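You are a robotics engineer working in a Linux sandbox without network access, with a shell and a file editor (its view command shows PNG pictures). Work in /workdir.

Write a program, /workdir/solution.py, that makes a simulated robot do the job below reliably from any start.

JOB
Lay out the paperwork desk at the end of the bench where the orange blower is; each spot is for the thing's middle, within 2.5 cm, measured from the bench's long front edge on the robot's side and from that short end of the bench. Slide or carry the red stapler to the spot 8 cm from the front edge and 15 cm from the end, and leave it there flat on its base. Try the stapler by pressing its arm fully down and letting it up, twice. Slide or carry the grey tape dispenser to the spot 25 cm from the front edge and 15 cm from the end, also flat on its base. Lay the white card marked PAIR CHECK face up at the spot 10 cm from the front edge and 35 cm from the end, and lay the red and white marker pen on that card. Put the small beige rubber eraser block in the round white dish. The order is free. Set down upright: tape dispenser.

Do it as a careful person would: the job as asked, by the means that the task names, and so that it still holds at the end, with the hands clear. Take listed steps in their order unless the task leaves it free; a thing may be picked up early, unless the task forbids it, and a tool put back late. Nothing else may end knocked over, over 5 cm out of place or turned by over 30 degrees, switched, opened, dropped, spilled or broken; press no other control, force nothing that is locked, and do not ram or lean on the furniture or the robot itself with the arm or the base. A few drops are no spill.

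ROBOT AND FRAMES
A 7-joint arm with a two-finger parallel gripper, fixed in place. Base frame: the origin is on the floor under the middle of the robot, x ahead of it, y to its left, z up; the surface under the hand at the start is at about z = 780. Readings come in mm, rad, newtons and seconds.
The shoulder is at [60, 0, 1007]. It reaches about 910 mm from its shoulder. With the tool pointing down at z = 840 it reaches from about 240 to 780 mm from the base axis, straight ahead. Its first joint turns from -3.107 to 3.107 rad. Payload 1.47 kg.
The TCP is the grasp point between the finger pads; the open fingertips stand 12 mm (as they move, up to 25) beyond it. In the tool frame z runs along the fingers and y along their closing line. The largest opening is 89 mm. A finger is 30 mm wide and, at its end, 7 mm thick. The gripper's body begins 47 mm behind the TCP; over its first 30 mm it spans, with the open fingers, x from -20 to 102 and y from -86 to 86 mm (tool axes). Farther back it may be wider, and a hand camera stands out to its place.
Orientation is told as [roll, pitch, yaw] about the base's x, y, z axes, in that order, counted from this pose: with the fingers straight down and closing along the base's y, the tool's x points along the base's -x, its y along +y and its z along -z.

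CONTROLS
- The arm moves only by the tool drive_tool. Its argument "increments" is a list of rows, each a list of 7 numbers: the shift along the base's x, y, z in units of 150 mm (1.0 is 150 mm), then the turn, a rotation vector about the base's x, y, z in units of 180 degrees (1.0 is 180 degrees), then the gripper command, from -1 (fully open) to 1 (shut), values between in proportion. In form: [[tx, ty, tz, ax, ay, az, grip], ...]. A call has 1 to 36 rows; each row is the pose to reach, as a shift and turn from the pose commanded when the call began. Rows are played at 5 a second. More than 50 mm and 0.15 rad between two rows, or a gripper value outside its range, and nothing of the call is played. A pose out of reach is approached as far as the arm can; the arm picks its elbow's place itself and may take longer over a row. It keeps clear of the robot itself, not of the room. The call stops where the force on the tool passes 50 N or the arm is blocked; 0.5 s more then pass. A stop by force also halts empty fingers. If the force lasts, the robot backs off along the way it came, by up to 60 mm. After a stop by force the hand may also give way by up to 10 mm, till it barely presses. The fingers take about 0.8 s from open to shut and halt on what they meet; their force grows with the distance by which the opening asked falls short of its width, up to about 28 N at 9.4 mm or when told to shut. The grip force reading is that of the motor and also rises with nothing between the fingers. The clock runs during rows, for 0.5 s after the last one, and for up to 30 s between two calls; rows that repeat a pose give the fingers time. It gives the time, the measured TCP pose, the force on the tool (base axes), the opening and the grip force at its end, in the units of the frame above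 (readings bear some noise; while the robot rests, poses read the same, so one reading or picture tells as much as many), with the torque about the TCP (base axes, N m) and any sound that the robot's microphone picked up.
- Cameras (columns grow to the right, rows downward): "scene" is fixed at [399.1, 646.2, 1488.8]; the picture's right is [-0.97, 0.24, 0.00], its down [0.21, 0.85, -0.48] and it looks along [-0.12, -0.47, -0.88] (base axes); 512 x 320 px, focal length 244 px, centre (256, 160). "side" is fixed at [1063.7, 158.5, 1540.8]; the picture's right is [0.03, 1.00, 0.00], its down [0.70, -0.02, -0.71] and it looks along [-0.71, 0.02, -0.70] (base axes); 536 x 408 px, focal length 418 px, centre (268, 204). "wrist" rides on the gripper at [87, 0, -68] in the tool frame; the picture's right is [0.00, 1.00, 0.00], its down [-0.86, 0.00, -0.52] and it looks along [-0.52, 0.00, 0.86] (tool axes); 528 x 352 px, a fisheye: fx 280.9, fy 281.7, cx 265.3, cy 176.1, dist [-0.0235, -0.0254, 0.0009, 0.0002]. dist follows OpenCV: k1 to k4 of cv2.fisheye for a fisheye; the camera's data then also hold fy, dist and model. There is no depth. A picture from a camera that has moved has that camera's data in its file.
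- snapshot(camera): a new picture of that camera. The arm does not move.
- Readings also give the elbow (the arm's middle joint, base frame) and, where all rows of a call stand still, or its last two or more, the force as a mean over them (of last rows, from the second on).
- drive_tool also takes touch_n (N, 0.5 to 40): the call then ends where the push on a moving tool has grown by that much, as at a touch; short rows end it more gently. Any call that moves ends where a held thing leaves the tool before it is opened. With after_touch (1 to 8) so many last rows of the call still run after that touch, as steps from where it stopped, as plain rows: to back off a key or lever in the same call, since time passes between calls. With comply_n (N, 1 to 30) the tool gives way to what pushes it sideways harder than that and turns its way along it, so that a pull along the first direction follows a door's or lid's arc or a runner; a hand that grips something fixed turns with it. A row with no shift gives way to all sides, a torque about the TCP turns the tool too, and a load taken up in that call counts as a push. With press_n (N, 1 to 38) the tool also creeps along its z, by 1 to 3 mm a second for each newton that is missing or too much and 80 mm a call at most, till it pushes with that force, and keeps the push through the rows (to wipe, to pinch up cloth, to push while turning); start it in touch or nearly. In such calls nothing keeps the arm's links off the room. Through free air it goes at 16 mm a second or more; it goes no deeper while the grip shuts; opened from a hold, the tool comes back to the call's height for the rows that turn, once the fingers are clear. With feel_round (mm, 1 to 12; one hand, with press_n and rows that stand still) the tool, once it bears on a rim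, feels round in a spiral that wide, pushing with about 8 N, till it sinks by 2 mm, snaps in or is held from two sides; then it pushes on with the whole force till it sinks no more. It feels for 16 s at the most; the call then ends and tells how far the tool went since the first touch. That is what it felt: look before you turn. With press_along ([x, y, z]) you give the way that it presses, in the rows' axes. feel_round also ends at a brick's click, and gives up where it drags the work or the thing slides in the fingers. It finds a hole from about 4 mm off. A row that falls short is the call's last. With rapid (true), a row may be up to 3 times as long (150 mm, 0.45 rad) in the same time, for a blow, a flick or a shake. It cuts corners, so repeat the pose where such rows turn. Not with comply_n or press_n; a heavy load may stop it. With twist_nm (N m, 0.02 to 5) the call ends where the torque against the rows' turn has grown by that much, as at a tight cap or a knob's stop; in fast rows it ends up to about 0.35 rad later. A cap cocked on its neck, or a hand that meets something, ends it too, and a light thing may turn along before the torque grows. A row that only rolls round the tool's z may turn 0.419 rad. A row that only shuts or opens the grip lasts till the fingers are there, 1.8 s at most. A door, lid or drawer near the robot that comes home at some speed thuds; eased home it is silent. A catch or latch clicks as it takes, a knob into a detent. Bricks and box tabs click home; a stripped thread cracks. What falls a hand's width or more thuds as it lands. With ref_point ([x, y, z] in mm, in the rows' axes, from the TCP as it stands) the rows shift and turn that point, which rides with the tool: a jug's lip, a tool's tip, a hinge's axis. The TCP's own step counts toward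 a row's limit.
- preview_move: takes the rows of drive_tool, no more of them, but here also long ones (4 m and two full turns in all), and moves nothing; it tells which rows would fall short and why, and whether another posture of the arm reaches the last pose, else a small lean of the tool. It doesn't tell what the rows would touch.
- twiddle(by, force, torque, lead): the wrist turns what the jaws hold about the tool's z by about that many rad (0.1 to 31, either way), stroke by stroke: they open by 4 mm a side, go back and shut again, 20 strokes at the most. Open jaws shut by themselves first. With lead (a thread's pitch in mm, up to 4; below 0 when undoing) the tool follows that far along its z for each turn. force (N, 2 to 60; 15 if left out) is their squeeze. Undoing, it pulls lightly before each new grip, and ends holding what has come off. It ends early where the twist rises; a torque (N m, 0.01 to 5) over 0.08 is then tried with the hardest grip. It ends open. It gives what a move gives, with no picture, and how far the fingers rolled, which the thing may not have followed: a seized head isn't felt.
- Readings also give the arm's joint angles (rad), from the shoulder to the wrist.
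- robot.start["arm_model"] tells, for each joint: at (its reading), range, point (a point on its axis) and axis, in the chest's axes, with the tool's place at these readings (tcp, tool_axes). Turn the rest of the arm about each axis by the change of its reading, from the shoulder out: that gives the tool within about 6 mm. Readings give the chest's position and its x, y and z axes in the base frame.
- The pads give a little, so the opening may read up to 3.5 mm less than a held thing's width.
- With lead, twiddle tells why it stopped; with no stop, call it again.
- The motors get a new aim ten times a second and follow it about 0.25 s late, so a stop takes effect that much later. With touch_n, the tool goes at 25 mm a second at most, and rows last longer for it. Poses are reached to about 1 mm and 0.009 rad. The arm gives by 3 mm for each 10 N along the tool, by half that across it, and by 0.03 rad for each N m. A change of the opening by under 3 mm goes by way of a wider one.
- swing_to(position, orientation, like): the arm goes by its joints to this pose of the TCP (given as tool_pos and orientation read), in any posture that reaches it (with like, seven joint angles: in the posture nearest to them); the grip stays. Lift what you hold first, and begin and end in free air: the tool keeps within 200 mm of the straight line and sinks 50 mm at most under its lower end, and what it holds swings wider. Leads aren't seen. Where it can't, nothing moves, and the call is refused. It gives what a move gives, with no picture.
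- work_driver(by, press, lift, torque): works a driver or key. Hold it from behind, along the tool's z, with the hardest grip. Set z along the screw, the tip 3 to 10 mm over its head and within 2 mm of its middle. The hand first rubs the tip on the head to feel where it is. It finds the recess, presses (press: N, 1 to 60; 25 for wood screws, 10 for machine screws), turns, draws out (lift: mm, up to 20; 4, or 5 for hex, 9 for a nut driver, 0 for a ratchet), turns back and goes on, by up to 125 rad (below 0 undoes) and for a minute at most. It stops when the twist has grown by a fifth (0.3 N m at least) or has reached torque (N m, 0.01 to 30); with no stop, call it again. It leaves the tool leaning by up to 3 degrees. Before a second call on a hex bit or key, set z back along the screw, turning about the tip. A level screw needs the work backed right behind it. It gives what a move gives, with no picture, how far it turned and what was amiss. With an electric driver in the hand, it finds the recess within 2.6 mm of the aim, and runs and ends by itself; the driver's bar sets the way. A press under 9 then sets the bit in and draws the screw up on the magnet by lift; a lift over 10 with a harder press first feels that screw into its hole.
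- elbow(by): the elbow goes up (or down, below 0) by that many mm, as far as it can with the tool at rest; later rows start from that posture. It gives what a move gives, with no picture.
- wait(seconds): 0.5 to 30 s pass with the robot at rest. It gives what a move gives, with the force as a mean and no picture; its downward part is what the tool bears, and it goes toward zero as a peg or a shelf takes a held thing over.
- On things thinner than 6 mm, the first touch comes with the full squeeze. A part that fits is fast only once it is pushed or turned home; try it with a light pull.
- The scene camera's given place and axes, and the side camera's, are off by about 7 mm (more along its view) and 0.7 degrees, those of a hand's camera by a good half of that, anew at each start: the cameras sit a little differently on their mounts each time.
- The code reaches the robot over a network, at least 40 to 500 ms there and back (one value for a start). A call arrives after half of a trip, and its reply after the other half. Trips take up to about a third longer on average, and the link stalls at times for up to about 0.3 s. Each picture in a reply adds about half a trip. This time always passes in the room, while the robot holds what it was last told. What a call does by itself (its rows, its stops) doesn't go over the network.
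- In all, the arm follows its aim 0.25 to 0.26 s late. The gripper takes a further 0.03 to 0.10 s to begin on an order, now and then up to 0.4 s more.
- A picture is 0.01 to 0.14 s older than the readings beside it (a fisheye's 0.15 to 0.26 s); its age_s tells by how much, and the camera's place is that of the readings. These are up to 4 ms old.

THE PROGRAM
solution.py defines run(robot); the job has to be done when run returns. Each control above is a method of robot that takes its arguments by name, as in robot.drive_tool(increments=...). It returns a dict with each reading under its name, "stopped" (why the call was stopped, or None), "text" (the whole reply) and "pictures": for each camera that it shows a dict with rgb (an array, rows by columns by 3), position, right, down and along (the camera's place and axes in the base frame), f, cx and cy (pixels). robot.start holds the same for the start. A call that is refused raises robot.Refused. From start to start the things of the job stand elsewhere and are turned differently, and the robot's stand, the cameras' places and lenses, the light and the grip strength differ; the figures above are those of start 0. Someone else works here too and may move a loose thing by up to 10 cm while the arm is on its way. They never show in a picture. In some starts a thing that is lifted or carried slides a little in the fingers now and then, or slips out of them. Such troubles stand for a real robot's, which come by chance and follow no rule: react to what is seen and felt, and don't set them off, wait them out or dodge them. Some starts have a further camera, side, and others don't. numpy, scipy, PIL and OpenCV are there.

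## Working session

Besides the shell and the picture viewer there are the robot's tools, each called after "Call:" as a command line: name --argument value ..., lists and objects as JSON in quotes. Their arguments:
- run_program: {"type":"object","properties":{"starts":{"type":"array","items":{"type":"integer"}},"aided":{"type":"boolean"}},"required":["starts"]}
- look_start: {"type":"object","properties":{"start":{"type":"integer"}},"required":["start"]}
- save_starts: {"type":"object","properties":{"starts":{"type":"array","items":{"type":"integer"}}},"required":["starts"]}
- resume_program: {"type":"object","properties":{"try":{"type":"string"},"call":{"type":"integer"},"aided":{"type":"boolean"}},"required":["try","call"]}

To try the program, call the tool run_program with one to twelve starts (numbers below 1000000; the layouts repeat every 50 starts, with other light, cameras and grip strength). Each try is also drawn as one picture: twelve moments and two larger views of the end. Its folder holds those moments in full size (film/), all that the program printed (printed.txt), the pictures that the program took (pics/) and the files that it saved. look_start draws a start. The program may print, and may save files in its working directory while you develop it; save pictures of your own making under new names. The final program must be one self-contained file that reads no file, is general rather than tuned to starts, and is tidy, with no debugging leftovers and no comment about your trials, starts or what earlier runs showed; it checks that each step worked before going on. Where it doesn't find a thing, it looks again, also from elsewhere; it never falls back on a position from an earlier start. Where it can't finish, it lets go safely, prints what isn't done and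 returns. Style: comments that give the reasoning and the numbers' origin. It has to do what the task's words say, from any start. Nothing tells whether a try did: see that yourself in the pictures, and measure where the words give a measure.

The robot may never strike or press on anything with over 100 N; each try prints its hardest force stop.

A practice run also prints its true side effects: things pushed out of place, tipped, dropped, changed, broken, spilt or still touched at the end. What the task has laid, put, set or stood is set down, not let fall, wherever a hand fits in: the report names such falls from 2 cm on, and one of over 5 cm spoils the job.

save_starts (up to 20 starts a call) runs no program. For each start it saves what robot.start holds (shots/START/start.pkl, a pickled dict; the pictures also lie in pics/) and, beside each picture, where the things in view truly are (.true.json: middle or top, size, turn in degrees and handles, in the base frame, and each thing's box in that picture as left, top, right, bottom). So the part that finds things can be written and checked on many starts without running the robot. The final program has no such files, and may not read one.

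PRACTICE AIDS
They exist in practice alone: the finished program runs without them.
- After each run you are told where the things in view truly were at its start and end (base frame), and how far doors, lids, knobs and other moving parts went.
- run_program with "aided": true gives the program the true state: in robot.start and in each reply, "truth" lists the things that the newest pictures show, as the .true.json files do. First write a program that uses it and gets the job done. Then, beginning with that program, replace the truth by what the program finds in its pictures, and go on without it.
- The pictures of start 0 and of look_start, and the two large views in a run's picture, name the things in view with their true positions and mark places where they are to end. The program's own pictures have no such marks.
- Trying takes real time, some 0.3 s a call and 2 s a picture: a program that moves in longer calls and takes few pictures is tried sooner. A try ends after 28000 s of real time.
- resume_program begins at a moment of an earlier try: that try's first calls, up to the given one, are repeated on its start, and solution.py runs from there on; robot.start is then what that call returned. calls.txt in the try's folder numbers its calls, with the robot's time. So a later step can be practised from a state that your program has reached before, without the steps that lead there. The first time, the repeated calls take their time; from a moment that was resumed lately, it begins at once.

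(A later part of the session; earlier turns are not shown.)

```bash
cd /workdir/dev; cat v1.py
```

```text
"""Lays out the paperwork desk: stapler, tape dispenser, card, pen and eraser.

Everything is found with the wrist camera. Lengths are in mm, angles in degrees
and places in the base frame unless a comment says otherwise.
"""
from copy import copy
from dataclasses import dataclass, replace
from itertools import combinations, product

import cv2
import numpy as np
from scipy import ndimage, sparse
from scipy.optimize import least_squares
from scipy.sparse.csgraph import dijkstra
from scipy.spatial import cKDTree
from scipy.spatial.transform import Rotation

# ------------------------------------------------------------------ geometry

BENCH_Z = 780.0                       # as told; the survey measures it again
TOOL_DOWN = np.diag([-1.0, 1.0, -1.0])
CAMERA_IN_TOOL = np.array([87.0, 0.0, -68.0])
FULL_OPENING = 88.7


def unit(angle):
    return np.array([np.cos(np.radians(angle)), np.sin(np.radians(angle))])


def heading(vector):
    return float(np.degrees(np.arctan2(vector[1], vector[0])))


def wrap(angle, period=360):
    return (angle + period / 2) % period - period / 2


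def distance(a, b):
    return np.linalg.norm(a - b, axis=-1)


def turn_z(angle):
    c, s = unit(angle)
    return np.array([[c, -s, 0.0], [s, c, 0.0], [0.0, 0.0, 1.0]])


def tool_axes(yaw, tilt=0.0):
    """Tool turned by yaw and leant about its closing line; at a tilt of 30 the
    camera looks straight down."""
    return Rotation.from_euler("ZY", [yaw, tilt], degrees=True).as_matrix() @ TOOL_DOWN


def box(xs, ys, zs):
    return np.array(list(product(xs, ys, zs)), float)


def tip_length(opening):
    """How far the fingertips stand beyond the TCP: they ride on 55 mm links,
    from the told 12 mm when open to 25 mm half shut."""
    return np.sqrt(55.0 ** 2 - (opening / 2 - 9.0) ** 2) - 29.5


def finger_boxes(opening):
    """The finger on the tool's +y side from its tip to its knuckle, as (x, y, z) spans in
    the tool frame. Like the palm's, the sizes were felt out against the bench's edge."""
    y, tip = opening / 2, tip_length(opening)
    return [((-15, 15), (y, y + 7.5), (tip - 9, tip)),
            ((-15, 15), (y, y + 14.3), (tip - 42, tip - 9)),
            ((-15, 15), (y, y + 22), (tip - 49, tip - 42)),
            ((-15, 15), (y, y + 31), (tip - 57, tip - 49)),
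            ((-16, 16), (20, 53 + 0.8 * y), (-85, tip - 57))]


# The palm, the camera's bracket, the camera, and the round flange as two boxes.
PALM_BOXES = [((-24, 30), (0, 45), (-80, -47)),
              ((30, 88), (0, 20), (-110, -52)),
              ((88, 108), (0, 20), (-110, -68)),
              ((-56, 56), (0, 30), (-110, -80)),
              ((-42, 42), (0, 57), (-110, -80))]


# ------------------------------------------------------------------ pictures

# Colours as (log R/G, log G/B) less the same of the bench top, which takes out
# the lamp's strength and the camera's colour cast. Measured on the things.
COLOURS = {"bench": (0.0, 0.0), "grey": (-0.25, -0.17), "beige": (-0.16, 0.09),
           "tape": (-0.17, 0.22), "red": (0.50, -0.14), "orange": (0.40, 0.80)}


class Picture:
    """A wrist picture with its fisheye geometry and its colour classes."""

    def __init__(self, data, opening, mount):
        self.data = data
        self.mount = mount            # shared: the camera's shift and turn on its bracket
        self.told_axes = np.array([data["right"], data["down"], data["along"]], float)
        self.focal = np.array([data["f"], data["fy"]], float)
        self.centre = np.array([data["cx"], data["cy"]], float)
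        self.remount()
        self.valid = self._unobstructed(opening)
        self._classify()

    def remount(self, mount=None):
        mount = self.mount if mount is None else mount
        self.origin = self.data["position"] + mount[:3] @ self.told_axes
        self.axes = Rotation.from_rotvec(mount[3:]).as_matrix() @ self.told_axes

    def _lens(self, q):
        r = np.hypot(q[..., 0], q[..., 1]) + 1e-9
        angle = np.minimum(np.arctan2(r, q[..., 2]), 1.45)    # the lens model folds beyond
        k1, k2, k3, k4 = self.data["dist"]
        t = angle * angle
        bent = angle * (1 + t * (k1 + t * (k2 + t * (k3 + t * k4))))
        return q[..., :2] * (bent / r)[..., None] * self.focal + self.centre

    def pixels(self, points):
        return self._lens((points - self.origin) @ self.axes.T)

    def slant(self, xy, z):
        """Tangent of the angle off the vertical at which these places are seen."""
        return distance(xy, self.origin[:2]) / (self.origin[2] - z)

    def on_plane(self, pixels, z):
        """Where the rays of these pixels meet the level plane at z."""
        flat = (np.asarray(pixels, float).reshape(-1, 1, 2) - self.centre) / self.focal
        flat = cv2.fisheye.undistortPoints(flat, np.eye(3), np.array(self.data["dist"], float))
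        rays = np.c_[flat[:, 0], np.ones(len(flat))] @ self.axes
        along = (z - self.origin[2]) / np.minimum(rays[:, 2], -1e-3)
        return self.origin[:2] + rays[:, :2] * along[:, None]

    @staticmethod
    def sample(layer, pixels):
        """Reads a layer at a 2-D array of pixels; 0 outside the picture."""
        return cv2.remap(layer, pixels.astype(np.float32), None, cv2.INTER_LINEAR)

    def shows(self, thing):
        """Whether a thing would be in plain view: steeply from above, and nearly all of it."""
        return (self.slant(thing.xy, thing.z) < 0.7
                and self.sample(self.valid, self.pixels(thing.body())[None]).mean() > 0.85)

    def without(self, things):
        """The same picture with all that these things may hide counted as unseen."""
        masked = copy(self)
        masked.valid = self.valid.copy()
        for thing in things:
            hull = cv2.convexHull(self.pixels(thing.bounds()).astype(np.int32))
            cv2.fillConvexPoly(masked.valid, hull, 0)
        masked.layers = {name: layer * masked.valid for name, layer in self.layers.items()}
        return masked

    def _unobstructed(self, opening):
        """1 where the room shows: inside the fisheye's circle and beside the fingers."""
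        rows, cols = self.data["rgb"].shape[:2]
        valid = np.zeros((rows, cols), np.uint8)
        cv2.circle(valid, tuple(int(c) for c in self.centre), 262, 1, -1)
        valid[-20:] = 0               # the gripper's body shows along the lower edge
        camera_in_tool = np.array([[0, 1, 0], [-0.856, 0, -0.517], [-0.517, 0, 0.856]])
        for spans, side in product(finger_boxes(opening), (1, -1)):
            corners = box(*[(low - 3, high + 3) for low, high in spans]) * [1, side, 1]
            outline = self._lens((corners - CAMERA_IN_TOOL) @ camera_in_tool.T - self.mount[:3])
            cv2.fillConvexPoly(valid, cv2.convexHull(outline.astype(np.int32)), 0)
        return valid.astype(np.float32)

    def _classify(self):
        rgb = cv2.GaussianBlur(self.data["rgb"].astype(np.float32), (0, 0), 0.7)
        logs = np.log(rgb + 4)        # the 4 keep the grain of dark pixels from looking like colour
        chroma = logs[..., :2] - logs[..., 1:]
        clipped = np.clip((rgb[..., :2] - 240) / 10, 0, 1)
        # The bench top is the commonest mildly warm colour in any picture of it.
        lit_up = rgb[..., 1] > 0.45 * np.percentile(rgb[..., 1], 90)
        warm = (np.abs(chroma - 0.24) < 0.18).all(-1) & lit_up & (self.valid > 0) & (clipped[..., 0] == 0)
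        bench = np.float32([0.25, 0.21])
        for radius in (0.2, 0.08, 0.05, 0.04):
            near = warm & (distance(chroma, bench) < radius)
            if near.any():
                bench = np.median(chroma[near], axis=0)
        chroma -= bench
        # Green against blue holds longest as a picture is overexposed. Red, and then green,
        # read too low there: by as much as the bench's would at its brightest, going by blue.
        like_bench = (np.abs(chroma[..., 1] + 0.03) < 0.08) & lit_up & (self.valid > 0)
        bench_logs = logs[near | like_bench] if (near | like_bench).any() else np.zeros((1, 3), np.float32)
        light = logs[..., 1] - np.median(bench_logs[:, 1])
        brightest = np.percentile(bench_logs[:, 2], 97) + np.float32([bench.sum(), bench[1]])
        hidden = clipped * np.maximum(0, brightest - np.log(255)).astype(np.float32)

        def off_colour(red_green, green_blue):
            green = np.clip(green_blue - chroma[..., 1], 0, hidden[..., 1])
            red = np.clip(red_green - chroma[..., 0] + green, 0, hidden[..., 0])
            return np.hypot(chroma[..., 0] + red - green - red_green, chroma[..., 1] + green - green_blue)

        far = {name: off_colour(*colour) for name, colour in COLOURS.items()}

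        def nearer(*names):
            """0 to 1, and 0.5 where another colour is as near as one of these."""
            own = np.min([far[n] for n in names], axis=0)
            other = np.min([far[n] for n in far if n not in names], axis=0)
            return np.clip(0.5 + (other - own) / 0.16, 0, 1)

        def brighter(level):
            return np.clip(0.5 + (light - level) / 0.3, 0, 1)

        # The floor, the shoe box and the stapler's base are under half as bright as
        # the bench; white things in shade are still two thirds as bright.
        lit = brighter(-0.9)
        layers = {
            "bench": nearer("bench") * lit,
            "red": nearer("red"),
            "orange": nearer("orange"),
            "beige": nearer("beige", "tape") * lit,
            "tape": nearer("tape") * lit,
            "grey": nearer("grey", "beige", "tape"),
            "white": nearer("grey") * brighter(-0.55),
            "paper": nearer("grey") * brighter(0.0),
        }
        self.layers = {name: (layer * self.valid).astype(np.float32)
                       for name, layer in layers.items()}
        # Grey upright faces mirror the bench's colour, so "surely bare bench" asks for
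        # a close match; gaps as small as the top's flecks are filled again.
        bare = (far["bench"] < np.minimum(0.075, far["grey"] - 0.05)) & (light > -0.55) & (self.valid > 0)
        gaps, _ = ndimage.label(~bare)
        bare |= np.bincount(gaps.ravel())[gaps] < 60
        # Small islands are things of the bench's colour, such as the shoes' insoles.
        islands, _ = ndimage.label(ndimage.binary_opening(bare, iterations=2))
        self.layers["bare"] = np.float32((islands > 0) & (np.bincount(islands.ravel())[islands] > 2500))
        shade = logs[..., 1:].mean(axis=-1)
        self.layers["grain"] = shade - cv2.GaussianBlur(shade, (0, 0), 4)


class Grid:
    """A level raster over all that the arm can reach; rows run along y."""

    def __init__(self, step, low=(-150.0, -450.0), high=(950.0, 850.0)):
        self.step, self.low = step, np.array(low, float)
        self.xy = np.stack(np.meshgrid(*[np.arange(a, b, step) for a, b in zip(low, high)]), -1)

    def pixels(self, picture, z):
        return picture.pixels(np.dstack([self.xy, np.full(self.xy.shape[:2], z)]))

    def places(self, cells):
        return self.low + np.asarray(cells, float) * self.step

    def cells(self, xy):
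        """(rows, columns) of the cells nearest to these places."""
        cells = np.rint((xy - self.low) / self.step).astype(int)
        rows, cols = self.xy.shape[:2]
        return np.clip(cells[..., 1], 0, rows - 1), np.clip(cells[..., 0], 0, cols - 1)

    def heights(self, points):
        """The highest of the points in each cell; -1000 where there is none."""
        heights = np.full(self.xy.shape[:2], -1000.0)
        inside = ((points[:, :2] > self.low) & (points[:, :2] < self.xy[-1, -1])).all(axis=1)
        np.maximum.at(heights, self.cells(points[inside, :2]), points[inside, 2])
        return heights


def match_flecks(pictures, z):
    """Pairs of pixels, in two pictures each, that show the same fleck of the bench top."""
    grid = Grid(1.5)
    half, reach = 10, 10              # cells: 3 cm patches, sought within the mount's error
    plans = []
    for picture in pictures:
        pixels = grid.pixels(picture, z)
        bench = picture.sample(picture.layers["bench"], pixels) > 0.3
        bench &= picture.slant(grid.xy, z) < 0.9
        clear = cv2.erode(bench.astype(np.uint8), np.ones((2 * half + 5,) * 2, np.uint8),
                          borderValue=0)
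        plans.append((picture.sample(picture.layers["grain"], pixels), clear))
    matches = []
    for i, j in combinations(range(len(pictures)), 2):
        (one, clear_one), (two, clear_two) = plans[i], plans[j]
        flecks = cv2.goodFeaturesToTrack(one, 40, 0.05, 12, mask=clear_one & clear_two)
        pairs = []
        for col, row in ([] if flecks is None else flecks[:, 0].astype(int)):
            wide = half + reach
            if min(col, row) < wide or row + wide >= one.shape[0] or col + wide >= one.shape[1]:
                continue
            fit = cv2.matchTemplate(two[row - wide:row + wide + 1, col - wide:col + wide + 1],
                                    one[row - half:row + half + 1, col - half:col + half + 1],
                                    cv2.TM_CCOEFF_NORMED)
            _, best, _, (x, y) = cv2.minMaxLoc(fit)
            if best > 0.75 and 0 < x < 2 * reach and 0 < y < 2 * reach:
                shift = [x + peak(fit[y, x - 1:x + 2]) - reach, y + peak(fit[y - 1:y + 2, x]) - reach]
                pairs.append([(col, row), (col + shift[0], row + shift[1])])
        if pairs:
            points = np.dstack([grid.places(pairs), np.full((len(pairs), 2), z)])
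            matches.append((pictures[i], pictures[i].pixels(points[:, 0]),
                            pictures[j], pictures[j].pixels(points[:, 1])))
    return matches


def peak(three):
    """Offset of the top of the parabola through three samples."""
    return 0.5 * (three[0] - three[2]) / min(three[0] - 2 * three[1] + three[2], -1e-9)


def calibrate(pictures, mount):
    """Finds how the camera really sits, and the bench's height, by making the flecks
    of the bench top coincide between differently turned views. Returns that height."""
    matches = match_flecks(pictures, BENCH_Z)
    told_error = np.array([4.0, 4.0, 4.0, 0.007, 0.007, 0.007, 3.0])

    def misfit(x):
        for picture in pictures:
            picture.remount(x[:6])
        apart = [(a.on_plane(in_a, BENCH_Z + x[6]) - b.on_plane(in_b, BENCH_Z + x[6])).ravel()
                 for a, in_a, b, in_b in matches]
        return np.concatenate(apart + [x / told_error])

    fit = least_squares(misfit, np.zeros(7), x_scale=told_error, loss="soft_l1", f_scale=0.7)
    mount[:] = fit.x[:6]
    for picture in pictures:
        picture.remount()
    return BENCH_Z + fit.x[6]
```

```bash
cd /workdir/dev; cat v2.py v3.py
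```

```text
from v1 import *
# --------------------------------------------------------------------- bench


@dataclass
class Bench:
    corner: np.ndarray                # where the front edge meets the blower's end
    along: np.ndarray                 # along the front edge, away from that end
    inward: np.ndarray                # square to the front edge, away from the robot
    z: float
    WORK_AREA = (950, 600)

    def spot(self, from_end, from_front):
        return self.corner + from_end * self.along + from_front * self.inward

    def margins(self, xy):
        """Distances from the end and from the front edge."""
        return (xy - self.corner) @ np.array([self.along, self.inward]).T

    def holds(self, xy, margin=0):
        """Whether places are on the part of the top that the arm can reach."""
        margins = self.margins(xy)
        return ((margins > margin) & (margins < self.WORK_AREA)).all(axis=-1)


def mosaic(grid, pictures, layer, z):
    """Mean of a layer over the pictures, as seen from straight above and true for
    level z, and how much it was seen. Steep views count more than slanting ones."""
    total = np.zeros(grid.xy.shape[:2], np.float32)
    seen = np.zeros_like(total)
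    for picture in pictures:
        pixels = grid.pixels(picture, z)
        weight = (1 + picture.slant(grid.xy, z).astype(np.float32) ** 2) ** -3
        total += weight * picture.sample(picture.layers[layer], pixels)
        seen += weight * picture.sample(picture.valid, pixels)
    return total / np.maximum(seen, 1e-6), seen > 0.02


def crossings(profiles, offsets):
    """For each profile, the offset nearest to 0 at which it falls through 0.5, or nan."""
    before, after = profiles[:, :-1] - 0.5, profiles[:, 1:] - 0.5
    falls = (before > 0) & (after <= 0)
    at = offsets[:-1] + np.diff(offsets) * before / np.where(falls, before - after, 1)
    best = np.argmin(np.where(falls, np.abs(at), np.inf), axis=1)
    return np.where(falls.any(axis=1), at[np.arange(len(at)), best], np.nan)


def rough_bench(pictures, z):
    """The front edge is the longest straight border of the bench's colour that has the
    robot outside it; the end is the border square to it that is nearest to the blower."""
    grid = Grid(4.0)
    colour, seen = mosaic(grid, pictures, "bench", z)
    patches, count = ndimage.label((colour > 0.5) & seen)
    orange, _ = mosaic(grid, pictures, "orange", z + 50)      # top of the blower's foot
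    blower = grid.xy[ndimage.binary_opening((orange > 0.5) & seen, iterations=3)]
    if not count or not len(blower):
        return None
    top = ndimage.binary_fill_holes(patches == 1 + np.argmax(np.bincount(patches.ravel())[1:]))
    border = grid.xy[top & ndimage.binary_dilation(~top & seen)]

    def outer_edge(inward):
        """How many border cells lie on the outermost line across this direction."""
        depth = border @ inward
        levels = np.percentile(depth, 0.5) + np.arange(0, 30, 2.0)
        counts = (np.abs(depth - levels[:, None]) < 4).sum(axis=1)
        return counts.max(), levels[np.argmax(counts)]

    lines = [(*outer_edge(unit(angle)), angle) for angle in np.arange(-90, 90.1, 0.5)]
    support, front, angle = max(line for line in lines if line[1] > 0)
    inward = unit(angle)
    ends = [(*outer_edge(unit(angle + side)), angle + side) for side in (-90, 90)]
    end_support, end, end_angle = min(
        ends, key=lambda e: abs(np.median(blower @ unit(e[2])) - e[1]))
    if min(support, end_support) < 25:                        # under about 15 cm of edge
        return None
    return Bench(front * inward + end * unit(end_angle), unit(end_angle), inward, z)


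def refine_bench(bench, pictures):
    """Fits both edges to the pictures taken from over the top, where its side is hidden."""
    offsets = np.arange(-14.0, 14.1, 1.0)
    found = [[], []]
    for picture, edge in product(pictures, (0, 1)):
        inward, along = (bench.along, bench.inward) if edge == 0 else (bench.inward, bench.along)
        if bench.margins(picture.origin[:2])[edge] < 20:
            continue
        line = bench.corner + np.arange(15, (400, 800)[edge], 8.0)[:, None] * along
        xy = line[:, None] - offsets[:, None] * inward
        pixels = picture.pixels(np.dstack([xy, np.full(xy.shape[:2], bench.z)]))
        at = crossings(picture.sample(picture.layers["bench"], pixels), offsets)
        steep = picture.slant(line, bench.z) < 1
        good = np.isfinite(at) & steep & (picture.sample(picture.valid, pixels).min(axis=1) > 0.9)
        found[edge].extend(line[good] - at[good, None] * inward)
    if min(map(len, found)) < 10:
        return bench

    def moved(x):
        turn = turn_z(x[2])[:2, :2]
        return Bench(bench.corner + x[:2], turn @ bench.along, turn @ bench.inward, bench.z)

    def misfit(x):
        return np.concatenate([moved(x).margins(np.array(found[e]))[:, e] for e in (0, 1)])

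    return moved(least_squares(misfit, np.zeros(3), loss="cauchy", f_scale=1.0).x)


# -------------------------------------------------------------------- things


def loft(*stations):
    """Corners of a bar along x, from stations of (x, half width, low z, high z). Points
    are added between them, since the fisheye bends long straight edges."""
    stations = np.array(stations, float)
    xs = np.union1d(stations[:, 0], np.arange(stations[0, 0], stations[-1, 0], 15.0))
    width, low, high = (np.interp(xs, stations[:, 0], stations[:, k]) for k in (1, 2, 3))
    return np.vstack([np.c_[xs, side * width, z] for side in (-1, 1) for z in (low, high)])


def ring(radius, z, step=15):
    return np.array([[*(radius * unit(a)), z] for a in range(0, 360, step)])


def rod(start, end, radius):
    """A cylinder along x, with its axis 9 mm over the bench as the pen's is."""
    return np.vstack([ring(radius, x)[::2, [2, 0, 1]] + [0, 0, 9]
                      for x in np.linspace(start, end, 4)])


def tops(*blocks):
    """Points 4 mm apart on blocks of (from x, to x, half width, height)."""
    def spread(low, high):
        return np.linspace(low, high, int((high - low) / 4) + 2)
    return np.vstack([box(spread(a, b), spread(-half, half), [top]) for a, b, half, top in blocks])


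@dataclass(eq=False)
class Kind:
    """What a thing looks like, measured on wrist pictures from all sides. Its x is its
    length, with the origin on the bench under its middle."""
    name: str
    size: tuple                       # length, width, height
    parts: list                       # (colour layer, corners of a convex piece)
    period: int                       # the turn after which it looks the same; 0 if round
    sure: float                       # a fit's least score; look-alikes stay under it
    body: np.ndarray                  # points all over its top, for keeping clear of it
    hollow: float = 0.0               # share of its width, in the middle, of any colour


TAPE_ROLL = np.vstack([ring(28.5, y)[:, [0, 2, 1]] + [28, 0, 43] for y in (-8, 8)])
STAPLER = Kind(
    "stapler", (150, 38, 57),
    [("red", loft((-67, 9, 53, 55), (-62, 14.5, 50, 56), (-45, 17, 47, 56), (0, 17.5, 39, 50.5),
                  (44, 17, 30.5, 43), (67, 15, 27, 39), (72.5, 10, 31, 37)))],
    360, 0.6, tops((-75, 0, 19, 57), (0, 75, 19, 50)))
DISPENSER = Kind(
    "tape dispenser", (150, 58, 72),
    [("tape", TAPE_ROLL[TAPE_ROLL[:, 2] > 29]),
     ("tape", loft((-63, 8, 59, 59), (0, 8, 66, 66))),
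     ("grey", loft((-73, 28, 19, 56), (-58, 27, 19, 56), (30, 27, 19, 52), (72, 28, 9, 28)))],
    360, 0.35, tops((-75, -55, 29, 54), (-55, 75, 29, 46), (-60, -15, 10, 64), (-15, 58, 10, 72)))
CARD = Kind("card", (127, 76, 2), [("paper", loft((-63.5, 38, 2, 2), (63.5, 38, 2, 2)))],
            180, 0.7, tops((-63.5, 63.5, 38, 2)))
PEN = Kind("marker pen", (135, 20, 18),
           [("red", rod(23, 67, 9)), ("white", rod(-58, 21, 8)), ("red", rod(-67, -60, 8))],
           360, 0.52, tops((-67.5, 67.5, 9, 18)))
ERASER = Kind("eraser", (56, 40, 16), [("beige", loft((-28, 20, 4, 16), (28, 20, 4, 16)))],
              180, 0.56, tops((-28, 28, 20, 16)))
DISH = Kind("dish", (90, 90, 46), [("white", np.vstack([ring(45, 45), ring(43, 30)]))],
            0, 0.64, np.vstack([ring(radius, 46, 5) for radius in range(5, 46, 5)]), hollow=0.85)
KINDS = (ERASER, DISH, STAPLER, DISPENSER, CARD, PEN)


@dataclass
class Thing:
    kind: Kind
    xy: np.ndarray
    yaw: float
    z: float                          # of what it lies on
    score: float = 0.0                # share of its outline that the pictures bear out

    def world(self, points):
        return points @ turn_z(self.yaw).T + [*self.xy, self.z]

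    def body(self):
        return self.world(self.kind.body)

    def bounds(self):
        """Corners of a box round it, with 4 mm to spare."""
        length, width, height = self.kind.size
        return self.world(box(np.linspace(-1, 1, 5) * (length / 2 + 4),
                              (-width / 2 - 4, width / 2 + 4), (0, height)))

    def ahead(self, way):
        return replace(self, xy=self.xy + way * unit(self.yaw))

    def gap(self, xy):
        """Distance of places from its outline in plan; below 0 inside."""
        if not self.kind.period:
            return distance(xy, self.xy) - self.kind.size[0] / 2
        beyond = np.abs((xy - self.xy) @ turn_z(self.yaw)[:2, :2]) - np.array(self.kind.size[:2]) / 2
        return np.linalg.norm(np.maximum(beyond, 0), axis=-1) + np.minimum(beyond.max(axis=-1), 0)

    def gap_to(self, other):
        return self.gap(other.body()[:, :2]).min()

    def differs(self, other, by):
        """Whether its middle or its ends lie more than that far from where the other's do."""
        turn = wrap(self.yaw - other.yaw, self.kind.period) if self.kind.period else 0
        return max(distance(self.xy, other.xy), abs(np.radians(turn)) * self.kind.size[0] / 2) > by


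def outline(thing, corners, picture):
    """Points all round a piece's outline in a picture, in the thing's own frame, with the
    outward normals in pixels."""
    hull = cv2.convexHull(picture.pixels(thing.world(corners)).astype(np.float32),
                          returnPoints=False)[:, 0]
    loop = corners[np.append(hull, hull[0])]
    pixels = picture.pixels(thing.world(loop))
    sides = np.diff(pixels, axis=0)
    run = np.append(0, np.cumsum(np.linalg.norm(sides, axis=1)))
    at = np.linspace(0, run[-1], int(np.clip(run[-1] / 3, 6, 120)), endpoint=False) + 0.01
    side = sides[np.clip(np.searchsorted(run, at) - 1, 0, len(sides) - 1)]
    normals = side[:, ::-1] * [1, -1] / (np.linalg.norm(side, axis=1, keepdims=True) + 1e-9)
    return np.stack([np.interp(at, run, loop[:, k]) for k in range(3)], axis=1), normals


def fit_outline(thing, pictures):
    """Shifts and turns a guess till its outline lies on the colours' edges. The score is
    the share of the outline that does, less where a colour is missing inside it. Stretches
    that can't show, like the white pen's on the white card, count for little."""
    kind = thing.kind
    depths = kind.hollow + (1 - kind.hollow) * np.array([0.4, 0.75])[:, None, None]
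    top = thing.world(np.array([0, 0, kind.size[2]]))
    for reach in (9, 6, 4, 3):
        offsets = np.arange(-reach, reach + 0.1, 1.0)
        nudged = [replace(thing, xy=thing.xy + d[:2], yaw=thing.yaw + d[2]) for d in np.eye(3)]
        rows, profiles, shown = [], [], []
        filled = {layer: [0.0] for layer, _ in kind.parts}
        for picture in pictures:
            # Close up, several pixels count as one, as the shapes are only true to 2 mm.
            pixel = max(1.0, 220 / distance(picture.origin, top))
            share = []
            for layer, corners in kind.parts:
                points, normals = outline(thing, corners, picture)
                pixels = picture.pixels(thing.world(points))
                lines = pixels[:, None] + pixel * offsets[:, None] * normals[:, None]
                valid = picture.sample(picture.valid, lines).min(axis=1) > 0.9
                profiles.append(picture.sample(picture.layers[layer], lines)[valid])
                shifts = np.stack([picture.pixels(t.world(points)) - pixels for t in nudged], 1)
                rows.append((shifts * normals[:, None]).sum(axis=2)[valid] / pixel)
                inner = pixels.mean(axis=0) + depths * (pixels - pixels.mean(axis=0))
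                filled[layer].extend(picture.sample(picture.layers[layer], inner)[:, valid].ravel())
                share.extend(valid)
            shown.append(np.mean(share))
        rows, profiles = np.vstack(rows), np.vstack(profiles)
        gaps = crossings(profiles, offsets)
        found = np.isfinite(gaps)
        if found.sum() < 10 or max(shown) < 0.4:
            return replace(thing, score=0.0)
        rows, step = rows[found], np.zeros(3)
        for _ in range(5):            # reweighted, so that a neighbour's edge doesn't pull
            weighted = rows / (1 + ((gaps[found] - rows @ step) / (reach / 4)) ** 2)[:, None]
            step = np.linalg.solve(weighted.T @ rows + 0.05 * np.eye(3), weighted.T @ gaps[found])
        thing = replace(thing, xy=thing.xy + step[:2], yaw=thing.yaw + step[2] * bool(kind.period))
    hits = np.sum(np.abs(gaps[found] - rows @ step) < 2.0)
    blended = np.sum(profiles.min(axis=1) > 0.5) if kind is PEN else 0
    fill = min(0.6, *map(np.mean, filled.values())) / 0.6
    return replace(thing, score=fill * hits / (len(gaps) - 0.75 * blended))


def guesses(kind, pictures, z, grid, count=4):
    """The places and turns at which a thing's plan view matches the colours best."""
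    span = int(max(kind.size) / 2 / grid.step) + 6

    def stencil(plan):
        hull = cv2.convexHull(np.rint(plan + span).astype(np.int32))
        return cv2.fillConvexPoly(np.zeros((2 * span + 1,) * 2, np.float32), hull, 1.0)

    views = []
    for layer, corners in kind.parts:
        colour, seen = mosaic(grid, pictures, layer, z + np.percentile(corners[:, 2], 70))
        views.append((colour - 0.5) * seen)
    best = np.full(grid.xy.shape[:2], -9.0, np.float32)
    best_yaw = np.zeros_like(best)
    for yaw in range(0, kind.period or 1, 6 if kind is PEN else 10):
        match, area = 0.0, 0.0
        for view, (_, corners) in zip(views, kind.parts):
            plan = (corners @ turn_z(yaw).T)[:, :2] / grid.step
            inside = stencil(plan)
            around = cv2.dilate(inside, np.ones((7, 7))) - inside
            if kind.hollow:
                inside -= stencil(plan * kind.hollow)
            kernel = inside - around * inside.sum() / around.sum()
            weight = np.sqrt(inside.sum())
            match = match + cv2.filter2D(view, -1, kernel / weight, borderType=cv2.BORDER_CONSTANT)
            area += weight
        better = match / area > best
        best[better], best_yaw[better] = (match / area)[better], yaw
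    peaks = np.argwhere((best == ndimage.maximum_filter(best, size=11)) & (best > 0.25))
    peaks = sorted(map(tuple, peaks), key=lambda cell: -best[cell])[:count]
    flips = (0, 180) if kind.period == 360 else (0,)
    return [Thing(kind, grid.xy[cell], float(best_yaw[cell]) + flip, z) for cell in peaks for flip in flips]


def find(kind, pictures, bench, grid, known=None):
    """The best fit of a thing on the bench, or None if none is convincing. Views more than
    50 degrees off the vertical don't count. Where it was last seen, a little less will do."""
    best, best_merit = None, kind.sure
    for guess in [known] * bool(known) + guesses(kind, pictures, bench.z, grid):
        steep = [picture for picture in pictures if picture.slant(guess.xy, bench.z) < 0.9]
        steep = steep or [picture for picture in pictures if picture.slant(guess.xy, bench.z) < 1.2]
        if steep and bench.holds(guess.xy):
            fit = fit_outline(guess, steep)
            merit = fit.score + 0.12 * bool(known and not fit.differs(known, 8))
            if merit >= best_merit:
                best, best_merit = fit, merit
    return best
from v2 import *
# ----------------------------------------------------------------- obstacles


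class Clutter:
    """Height map of all that stands on the bench and is no part of the job. Space starts
    out full, and each ray that ends on bare bench empties what it passes through."""
    LEVELS = np.arange(6.0, 200.0, 8.0)
    # No such ray passes low over the middle of a thing, so its height is capped by its
    # looks. These are the things' heights with 4 mm added; the shoes stand for the rest.
    BLOWER, SHOES, SHOE_BOX, SCALE = 190.0, 112.0, 92.0, 23.0

    def __init__(self, bench, pictures):
        self.bench = bench
        corners = np.array([bench.spot(*uv) for uv in product(*zip((0, 0), bench.WORK_AREA))])
        self.grid = Grid(4.0, corners.min(axis=0), corners.max(axis=0))
        self.ground = bench.holds(self.grid.xy, margin=12)
        self.full = np.repeat(self.ground[None], len(self.LEVELS), axis=0)
        for picture in pictures:
            self.carve(picture)
        # Worn patches and scraps of tape are never "bare", but still near the bench's colour.
        colour, seen = mosaic(self.grid, pictures, "bench", bench.z)
        self.covered = (colour < 0.3) & seen
        self.caps = self._caps(pictures)

    def away_from(self, mask):
        if not mask.any():
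            return np.full(mask.shape, np.inf)
        return ndimage.distance_transform_edt(~mask) * self.grid.step

    def _caps(self, pictures):
        def coloured(layer, level):
            colour, seen = mosaic(self.grid, pictures, layer, self.bench.z + level)
            return (colour > 0.5) & seen & self.ground

        blower = ndimage.binary_opening(coloured("orange", 50), iterations=3)
        caps = np.where(self.away_from(blower) < 60, self.BLOWER, self.SHOES)
        # Only the scale and the box are grey over more than 110 mm both ways, and only over
        # the scale can the space have been emptied to under 80 mm.
        grey = ndimage.binary_fill_holes(coloured("grey", self.SCALE))
        cores, count = ndimage.label(self.away_from(~grey) > 55)
        heights = self.full.cumprod(axis=0).sum(axis=0) * 8
        for core in range(1, count + 1):
            away = self.away_from(cores == core)
            low = np.median(heights[away < 55]) < 80
            caps[away < 82] = self.SCALE if low else self.SHOE_BOX
        return caps

    def carve(self, picture):
        for level, full in zip(self.LEVELS, self.full):
            xy = self.grid.xy[full]
            pixels = picture.pixels(np.c_[xy, np.full(len(xy), self.bench.z + level)])
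            bare = ndimage.map_coordinates(picture.layers["bare"], pixels.T[::-1], order=0)
            full[full] = bare < 0.5

    def exempt(self, thing):
        """Where a thing of the job lies, nothing else stands."""
        self.ground &= thing.gap(self.grid.xy) > 8

    def points(self):
        """The tops of what is left. It counts only if it rises from a covered part of the
        bench and overhangs that by 20 mm at most; the rest is space that no picture happened
        to show against bare bench. A shoe's heel, on a stem too thin to show, stands out
        from its sole by up to 120 mm."""
        feet = self.full[0] & self.ground
        solid = ndimage.binary_propagation(
            ndimage.binary_opening(feet & self.covered, iterations=2), mask=feet)
        soles = ndimage.binary_opening(solid & (self.caps == self.SHOES), iterations=5)
        near = self.ground & ((self.away_from(solid) < 20) | (self.away_from(soles) < 120))
        heights = np.zeros(solid.shape)
        for level, full in zip(self.LEVELS, self.full):
            left = full & near & (level < self.caps)
            solid = left & ndimage.binary_dilation(solid, iterations=5, mask=left)
            heights[solid] = level + 8
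        heights = np.minimum(heights, self.caps)
        return np.c_[self.grid.xy[heights > 0], self.bench.z + heights[heights > 0]]
```

```bash
cd /workdir/dev; cat v4.py
```

```text
from v3 import *
# ----------------------------------------------------------------------- arm

SHOULDER = np.array([60.0, 0.0, 1007.0])


class Trouble(Exception):
    """A step can't be done."""


@dataclass
class Pose:
    xyz: np.ndarray
    yaw: float
    tilt: float = 0.0

    def __post_init__(self):
        self.axes = tool_axes(self.yaw, self.tilt)

    @staticmethod
    def of_camera(xy, z, yaw, tilt):
        return Pose(np.append(xy, z) - tool_axes(yaw, tilt) @ CAMERA_IN_TOOL, yaw, tilt)

    def raised(self, by):
        return replace(self, xyz=self.xyz + [0, 0, by])

    def backed_to(self, z):
        """Drawn back along the fingers till the TCP is at this height."""
        return replace(self, xyz=self.xyz + self.axes[:, 2] * (z - self.xyz[2]) / self.axes[2, 2])

    def twist(self):
        """The wrist's last joint is at mid-range when the camera faces away from the robot."""
        return self.yaw - heading(self.xyz) + 180

    def untwisted(self):
        """The same pose with its yaw counted so that the wrist can get there."""
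        return replace(self, yaw=self.yaw - self.twist() + wrap(self.twist()))

    def towards(self, other, count):
        return [Pose(self.xyz + share * (other.xyz - self.xyz),
                     self.yaw + share * (other.yaw - self.yaw),
                     self.tilt + share * (other.tilt - self.tilt))
                for share in np.arange(1, count + 1) / count]

    def stretch(self):
        """Distance of the wrist, 247 mm behind the TCP, from the shoulder; 712 at most."""
        return distance(self.xyz - 247 * self.axes[:, 2], SHOULDER)

    def within_reach(self):
        """Drawn in towards the robot, at the same height, if the arm can't stretch so far."""
        return replace(self, xyz=self.xyz - np.append(
            1.15 * max(0, self.stretch() - 695) * unit(heading(self.xyz)), 0))

    def strain(self):
        """0 for an easy pose, over 200 for one that the arm can't take. The last joint
        ends at 175 degrees, and the twist is up to 20 off its reading."""
        stretch, twist = self.stretch(), abs(self.twist())
        return (max(0, stretch - 675) / 4 + 200 * (stretch > 702)
                + max(0, twist - 105) / 6 + 400 * (twist > 155))

    def clearance(self, points, boxes):
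        """Least gap between the points and boxes of the hand that come in along the
        fingers. The boxes are taken as solid from one side of the hand to the other."""
        x, y, z = ((points - self.xyz) @ self.axes).T
        y = np.abs(y)
        return min(np.max([xs[0] - x, x - xs[1], y - ys[1], z - zs[1]], axis=0).min(initial=99)
                   for xs, ys, zs in boxes)


def hand_boxes(opening):
    return finger_boxes(opening) + PALM_BOXES


def hand_points(opening):
    """Points all over the side of the hand that faces the work, in the tool frame."""
    return np.vstack([tops((*xs, ys[1], zs[1])) for xs, ys, zs in hand_boxes(opening)])


ANY_HAND = np.vstack([hand_points(FULL_OPENING), hand_points(20)])[::3]


class Arm:
    def __init__(self, robot):
        self.robot = robot
        self.state = robot.start
        self.grip = None

    @property
    def pose(self):
        _, tilt, yaw = np.degrees(self.state["orientation"])
        return Pose(np.array(self.state["tool_pos"], float), yaw, tilt).untwisted()

    @property
    def opening(self):
        return self.state["gripper_width"]

    def push(self):
        """The upward force on the tool."""
        return self.state.get("mean force", self.state["force"])[2]

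    def wound(self):
        """The arm picks its own posture. With the wrist flipped over, it soon runs into its
        joints' ends; with the elbow low, it sweeps over the bench."""
        joints = np.abs(self.state["joint angles"])
        return joints[4] > 1.7 or joints[::2].max() > 2.95 or self.state["elbow"][2] < 1100

    def swing(self, pose):
        """Goes to a pose by the joints, ending with the elbow up and the wrist at mid-range."""
        self.state = self.robot.swing_to(
            position=pose.xyz.tolist(), orientation=np.radians([0, pose.tilt, pose.yaw]).tolist(),
            like=[np.radians(heading(pose.xyz)), -0.5, 0, 1.7, 0, 1.4, 0])

    def drive(self, rows, **options):
        self.state = self.robot.drive_tool(
            increments=[[*map(float, row), self.grip] for row in rows], **options)
        return not self.state["stopped"]

    def follow(self, poses, step=40.0, **options):
        """Goes through the poses, step mm a row. False if the robot stopped on the way."""
        path, last = [], self.pose
        for pose in poses:
            # Under 5 degrees a row keeps a call's whole turn under half a circle.
            turn = np.hypot(pose.yaw - last.yaw, pose.tilt - last.tilt)
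            path += last.towards(pose, int(max(distance(pose.xyz, last.xyz) / step, turn / 4.9)) + 1)
            last = pose
        for first in range(0, len(path), 34):
            part = path[first:first + 34]
            now = Rotation.from_euler("xyz", self.state["orientation"]).as_matrix() @ TOOL_DOWN
            rows = [[*(pose.xyz - self.state["tool_pos"]) / 150,
                     *Rotation.from_matrix(pose.axes @ now.T).as_rotvec() / np.pi] for pose in part]
            # The arm lags by 0.25 s and a picture by as much again: two rows of rest.
            if not self.drive(rows + rows[-1:] * 2, **options) or not self.near(part[-1], 9):
                return False
        return True

    def near(self, pose, gap):
        now = self.pose
        return (distance(now.xyz, pose.xyz) < gap
                and np.hypot(wrap(now.yaw - pose.yaw), now.tilt - pose.tilt) < 3)

    def go(self, pose, step=40.0, **options):
        """Goes to a pose, and once more if it ended short. True if it got there."""
        arrived = self.follow([pose], step, **options)
        if arrived and not self.near(pose, 1.5):
            arrived = self.follow([pose], step, **options)
        return arrived and self.near(pose, 5)

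    def set_opening(self, opening):
        grip = float(np.clip(1 - 2 * opening / FULL_OPENING, -1, 1))
        if grip != self.grip:
            self.grip = grip
            self.drive([[0.0] * 6] * 3)


# ------------------------------------------------------------------ planning


@dataclass
class Grip:
    """A way to put the fingers on a thing, in the thing's own frame."""
    x: float                          # along its length
    tips: float                       # height of the fingertips over its base
    width: float                      # the opening while they work
    opening: float                    # the opening on the way in and out
    cost: float                       # how much worse than the best way, as mm of clearance
    turn: float = 0.0                 # of the tool against the thing
    tilt: float = 0.0
    y: float = 0.0                    # across it
    firm: bool = True                 # False: only good for getting it out of a corner

    def pose(self, thing):
        """The lower corner of a leaning fingertip counts for the height, and the point
        12 mm up the pad for the place."""
        yaw, lean = thing.yaw + self.turn, np.radians(self.tilt)
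        height = self.tips + 15 * abs(np.sin(lean)) + 12 * np.cos(lean)
        pad = thing.world(np.array([self.x, self.y, height]))
        return Pose(pad - (tip_length(self.width) - 12) * tool_axes(yaw, self.tilt)[:, 2],
                    yaw, self.tilt)


def variants(grips, turns=(0, 180), tilts=(0,)):
    return [replace(grip, turn=grip.turn + turn, tilt=tilt, cost=grip.cost + abs(tilt) / 8)
            for grip, turn, tilt in product(grips, turns, tilts)]


LEANS = (0, 12, 24, 34, -12)
ALL_ROUND = range(0, 360, 15)
# Low, in the middle and with 7 mm to spare beside each finger is best. The other grips
# are for things that stand close to their neighbours.
GRIPS = {
    # Leaning fingers would meet the stapler's thin base at one point and let it swivel,
    # so they take it higher up, by its arm.
    STAPLER: [grip for x in (0, -18, 18, -36, 36, 54) for spare in (14, 9)
              for tips, tilts in ((5, (0,)), (22, LEANS))
              for grip in variants([Grip(x, tips, 36, 36 + spare,
                                         abs(x) / 8 + (tips - 5) / 4 + (14 - spare) / 2)], tilts=tilts)],
    DISPENSER: variants([Grip(x, tips, 58, 58 + spare, abs(x) / 3 + (tips - 12) / 4 + (14 - spare) / 2,
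                              firm=abs(x) < 20)
                         for x in (0, -14, 14, -45, 45) for tips in (12, 20, 28)
                         for spare in (14, 9)]
                        + [Grip(28, 57, 19, 34, 14)], tilts=LEANS),
    PEN: variants([Grip(x, 2.5, 16, 34, abs(x) / 5) for x in (0, -15, 15, -30, 30)], tilts=(0, 15)),
    # Only when held upright by its narrow side does the eraser fit into the dish with the fingers.
    ERASER: (variants([Grip(0, 3, 40, 56, 0), Grip(0, 6, 40, 49, 4)], tilts=(0, 12, -12))
             + variants([Grip(x, 3, 40, 50, 2 + abs(x) / 8, firm=False) for x in (0, -16, 16)]
                        + [Grip(0, 3, 56, 66, 3 + abs(y) / 6, turn=90, y=y, firm=False)
                           for y in (0, -12, 12)], tilts=(0, 12, 24, 36, 48, -12, -20))),
    # The card is too thin to pinch: shut fingers press on it and slide it.
    CARD: variants([Grip(x, 2, 0, 0, abs(x) / 8 + abs(y) / 6, y=y)
                    for x in (0, -30, 30) for y in (0, -20, 20)], ALL_ROUND, (0, 12)),
    # Fingers spread inside the dish, above an eraser on its floor, drag it.
    DISH: variants([Grip(0, 29, 52, 30, 0)], ALL_ROUND, (0, 8)),
}
# Near the front of the stapler's arm, where its top is 57 mm high.
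PRESSES = variants([Grip(-41, 57, 0, 0, 0)], (0, 90, 180, 270))


def shoves(kind, end):
    """Shut fingers, which stand out by up to 22 mm, low down and 6 mm off one end of a thing."""
    return variants([Grip(end * (kind.size[0] / 2 + 22 + 6), kind.size[2] / 6, 0, 0, 0)],
                    (0, 90, 180, 270), LEANS)


def crowding(clearance):
    """Cost of a gap: none from 12 mm on, and steep below the 3 mm that fits may be off."""
    return np.maximum(0, 12 - clearance) * 0.7 + np.maximum(0, 3 - clearance) * 5


def cheapest(options, further):
    """The least (cost, option) once further(option), which is slow and never below 0, is added."""
    best = (np.inf, None)
    for cost, option in sorted(options, key=lambda pair: pair[0]):
        if cost < best[0]:
            best = min(best, (cost + further(option), option), key=lambda pair: pair[0])
    return best


def underside(thing, grip):
    """Points under the hand and the thing that it holds."""
    pose = grip.pose(thing)
    return np.vstack([hand_points(grip.width) @ pose.axes.T + pose.xyz,
                      thing.world(thing.kind.body * [1, 1, 0])])


def plan_route(bench, obstacles, thing, goal, grip, toll):
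    """The cheapest way for a held thing to its goal, as (xy, yaw, lift needed) every 15 mm.
    It turns at one place. Each mm that it must be lifted adds toll to the cost of a mm of
    the way, and obstacles close beside it or the bench's edge add some too."""
    ends = np.array([thing.xy, goal.xy])
    grid = Grid(5.0, ends.min(axis=0) - 260, ends.max(axis=0) + 260)
    heights = grid.heights(obstacles - [0, 0, bench.z])
    margin = bench.margins(grid.xy).min(axis=-1)
    patch = Grid(grid.step, (-150, -150), (151, 151))

    def lift_needed(yaw):
        below = underside(replace(thing, xy=np.zeros(2), yaw=yaw, z=0.0), grip)
        shape = patch.heights(-below)     # mirrored, as a dilation wants it
        return np.maximum(0, ndimage.grey_dilation(heights, footprint=shape > -1000, structure=shape))

    def price(lift):
        return (1 + toll * (lift + 0.3 * ndimage.maximum_filter(lift, size=7))
                + 3 * (margin < 50) + 100 * (margin < 15))

    def spread(lift, source):
        index = np.arange(lift.size).reshape(lift.shape)
        cost = price(lift).ravel()
        one, two, length = [], [], []
        for a, b, long in ((index[1:], index[:-1], 1), (index[:, 1:], index[:, :-1], 1),
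                           (index[1:, 1:], index[:-1, :-1], 1.414),
                           (index[1:, :-1], index[:-1, 1:], 1.414)):
            one.append(a.ravel())
            two.append(b.ravel())
            length.append(long * (cost[one[-1]] + cost[two[-1]]) / 2)
        graph = sparse.csr_matrix((np.hstack(length), (np.hstack(one), np.hstack(two))),
                                  shape=(lift.size,) * 2)
        return dijkstra(graph, False, index[grid.cells(source)], return_predecessors=True)

    def trace(before, cell):
        cells = [cell]
        while before[cells[-1]] >= 0:
            cells.append(before[cells[-1]])
        return cells

    yaws = np.linspace(thing.yaw, goal.yaw, int(abs(goal.yaw - thing.yaw) / 15) + 2)
    lifts = [lift_needed(yaw) for yaw in yaws]
    turning = np.max(lifts, axis=0)
    (out, to_start), (home, to_goal) = spread(lifts[0], thing.xy), spread(lifts[-1], goal.xy)
    corner = np.argmin(out + home + 10 * price(turning).ravel())
    first, second = trace(to_start, corner)[::-1], trace(to_goal, corner)
    turn = [corner] * len(yaws)
    xy = grid.xy.reshape(-1, 2)[first + turn + second]
    xy[0], xy[-1] = ends
    yaw = np.r_[[thing.yaw] * len(first), yaws, [goal.yaw] * len(second)]
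    lift = np.r_[lifts[0].ravel()[first], turning.ravel()[turn], lifts[-1].ravel()[second]]
    # At both ends the hand is known to fit, whatever the coarse raster says.
    lift[(distance(xy, ends[0]) < 14) | (distance(xy, ends[1]) < 14)] = 0
    lift = ndimage.maximum_filter1d(lift, 11)
    xy[2:-2] = ndimage.uniform_filter1d(xy, 5, axis=0)[2:-2]
    return [(xy[k], yaw[k], lift[k]) for k in [*range(0, len(xy) - 2, 3), -1]]
```

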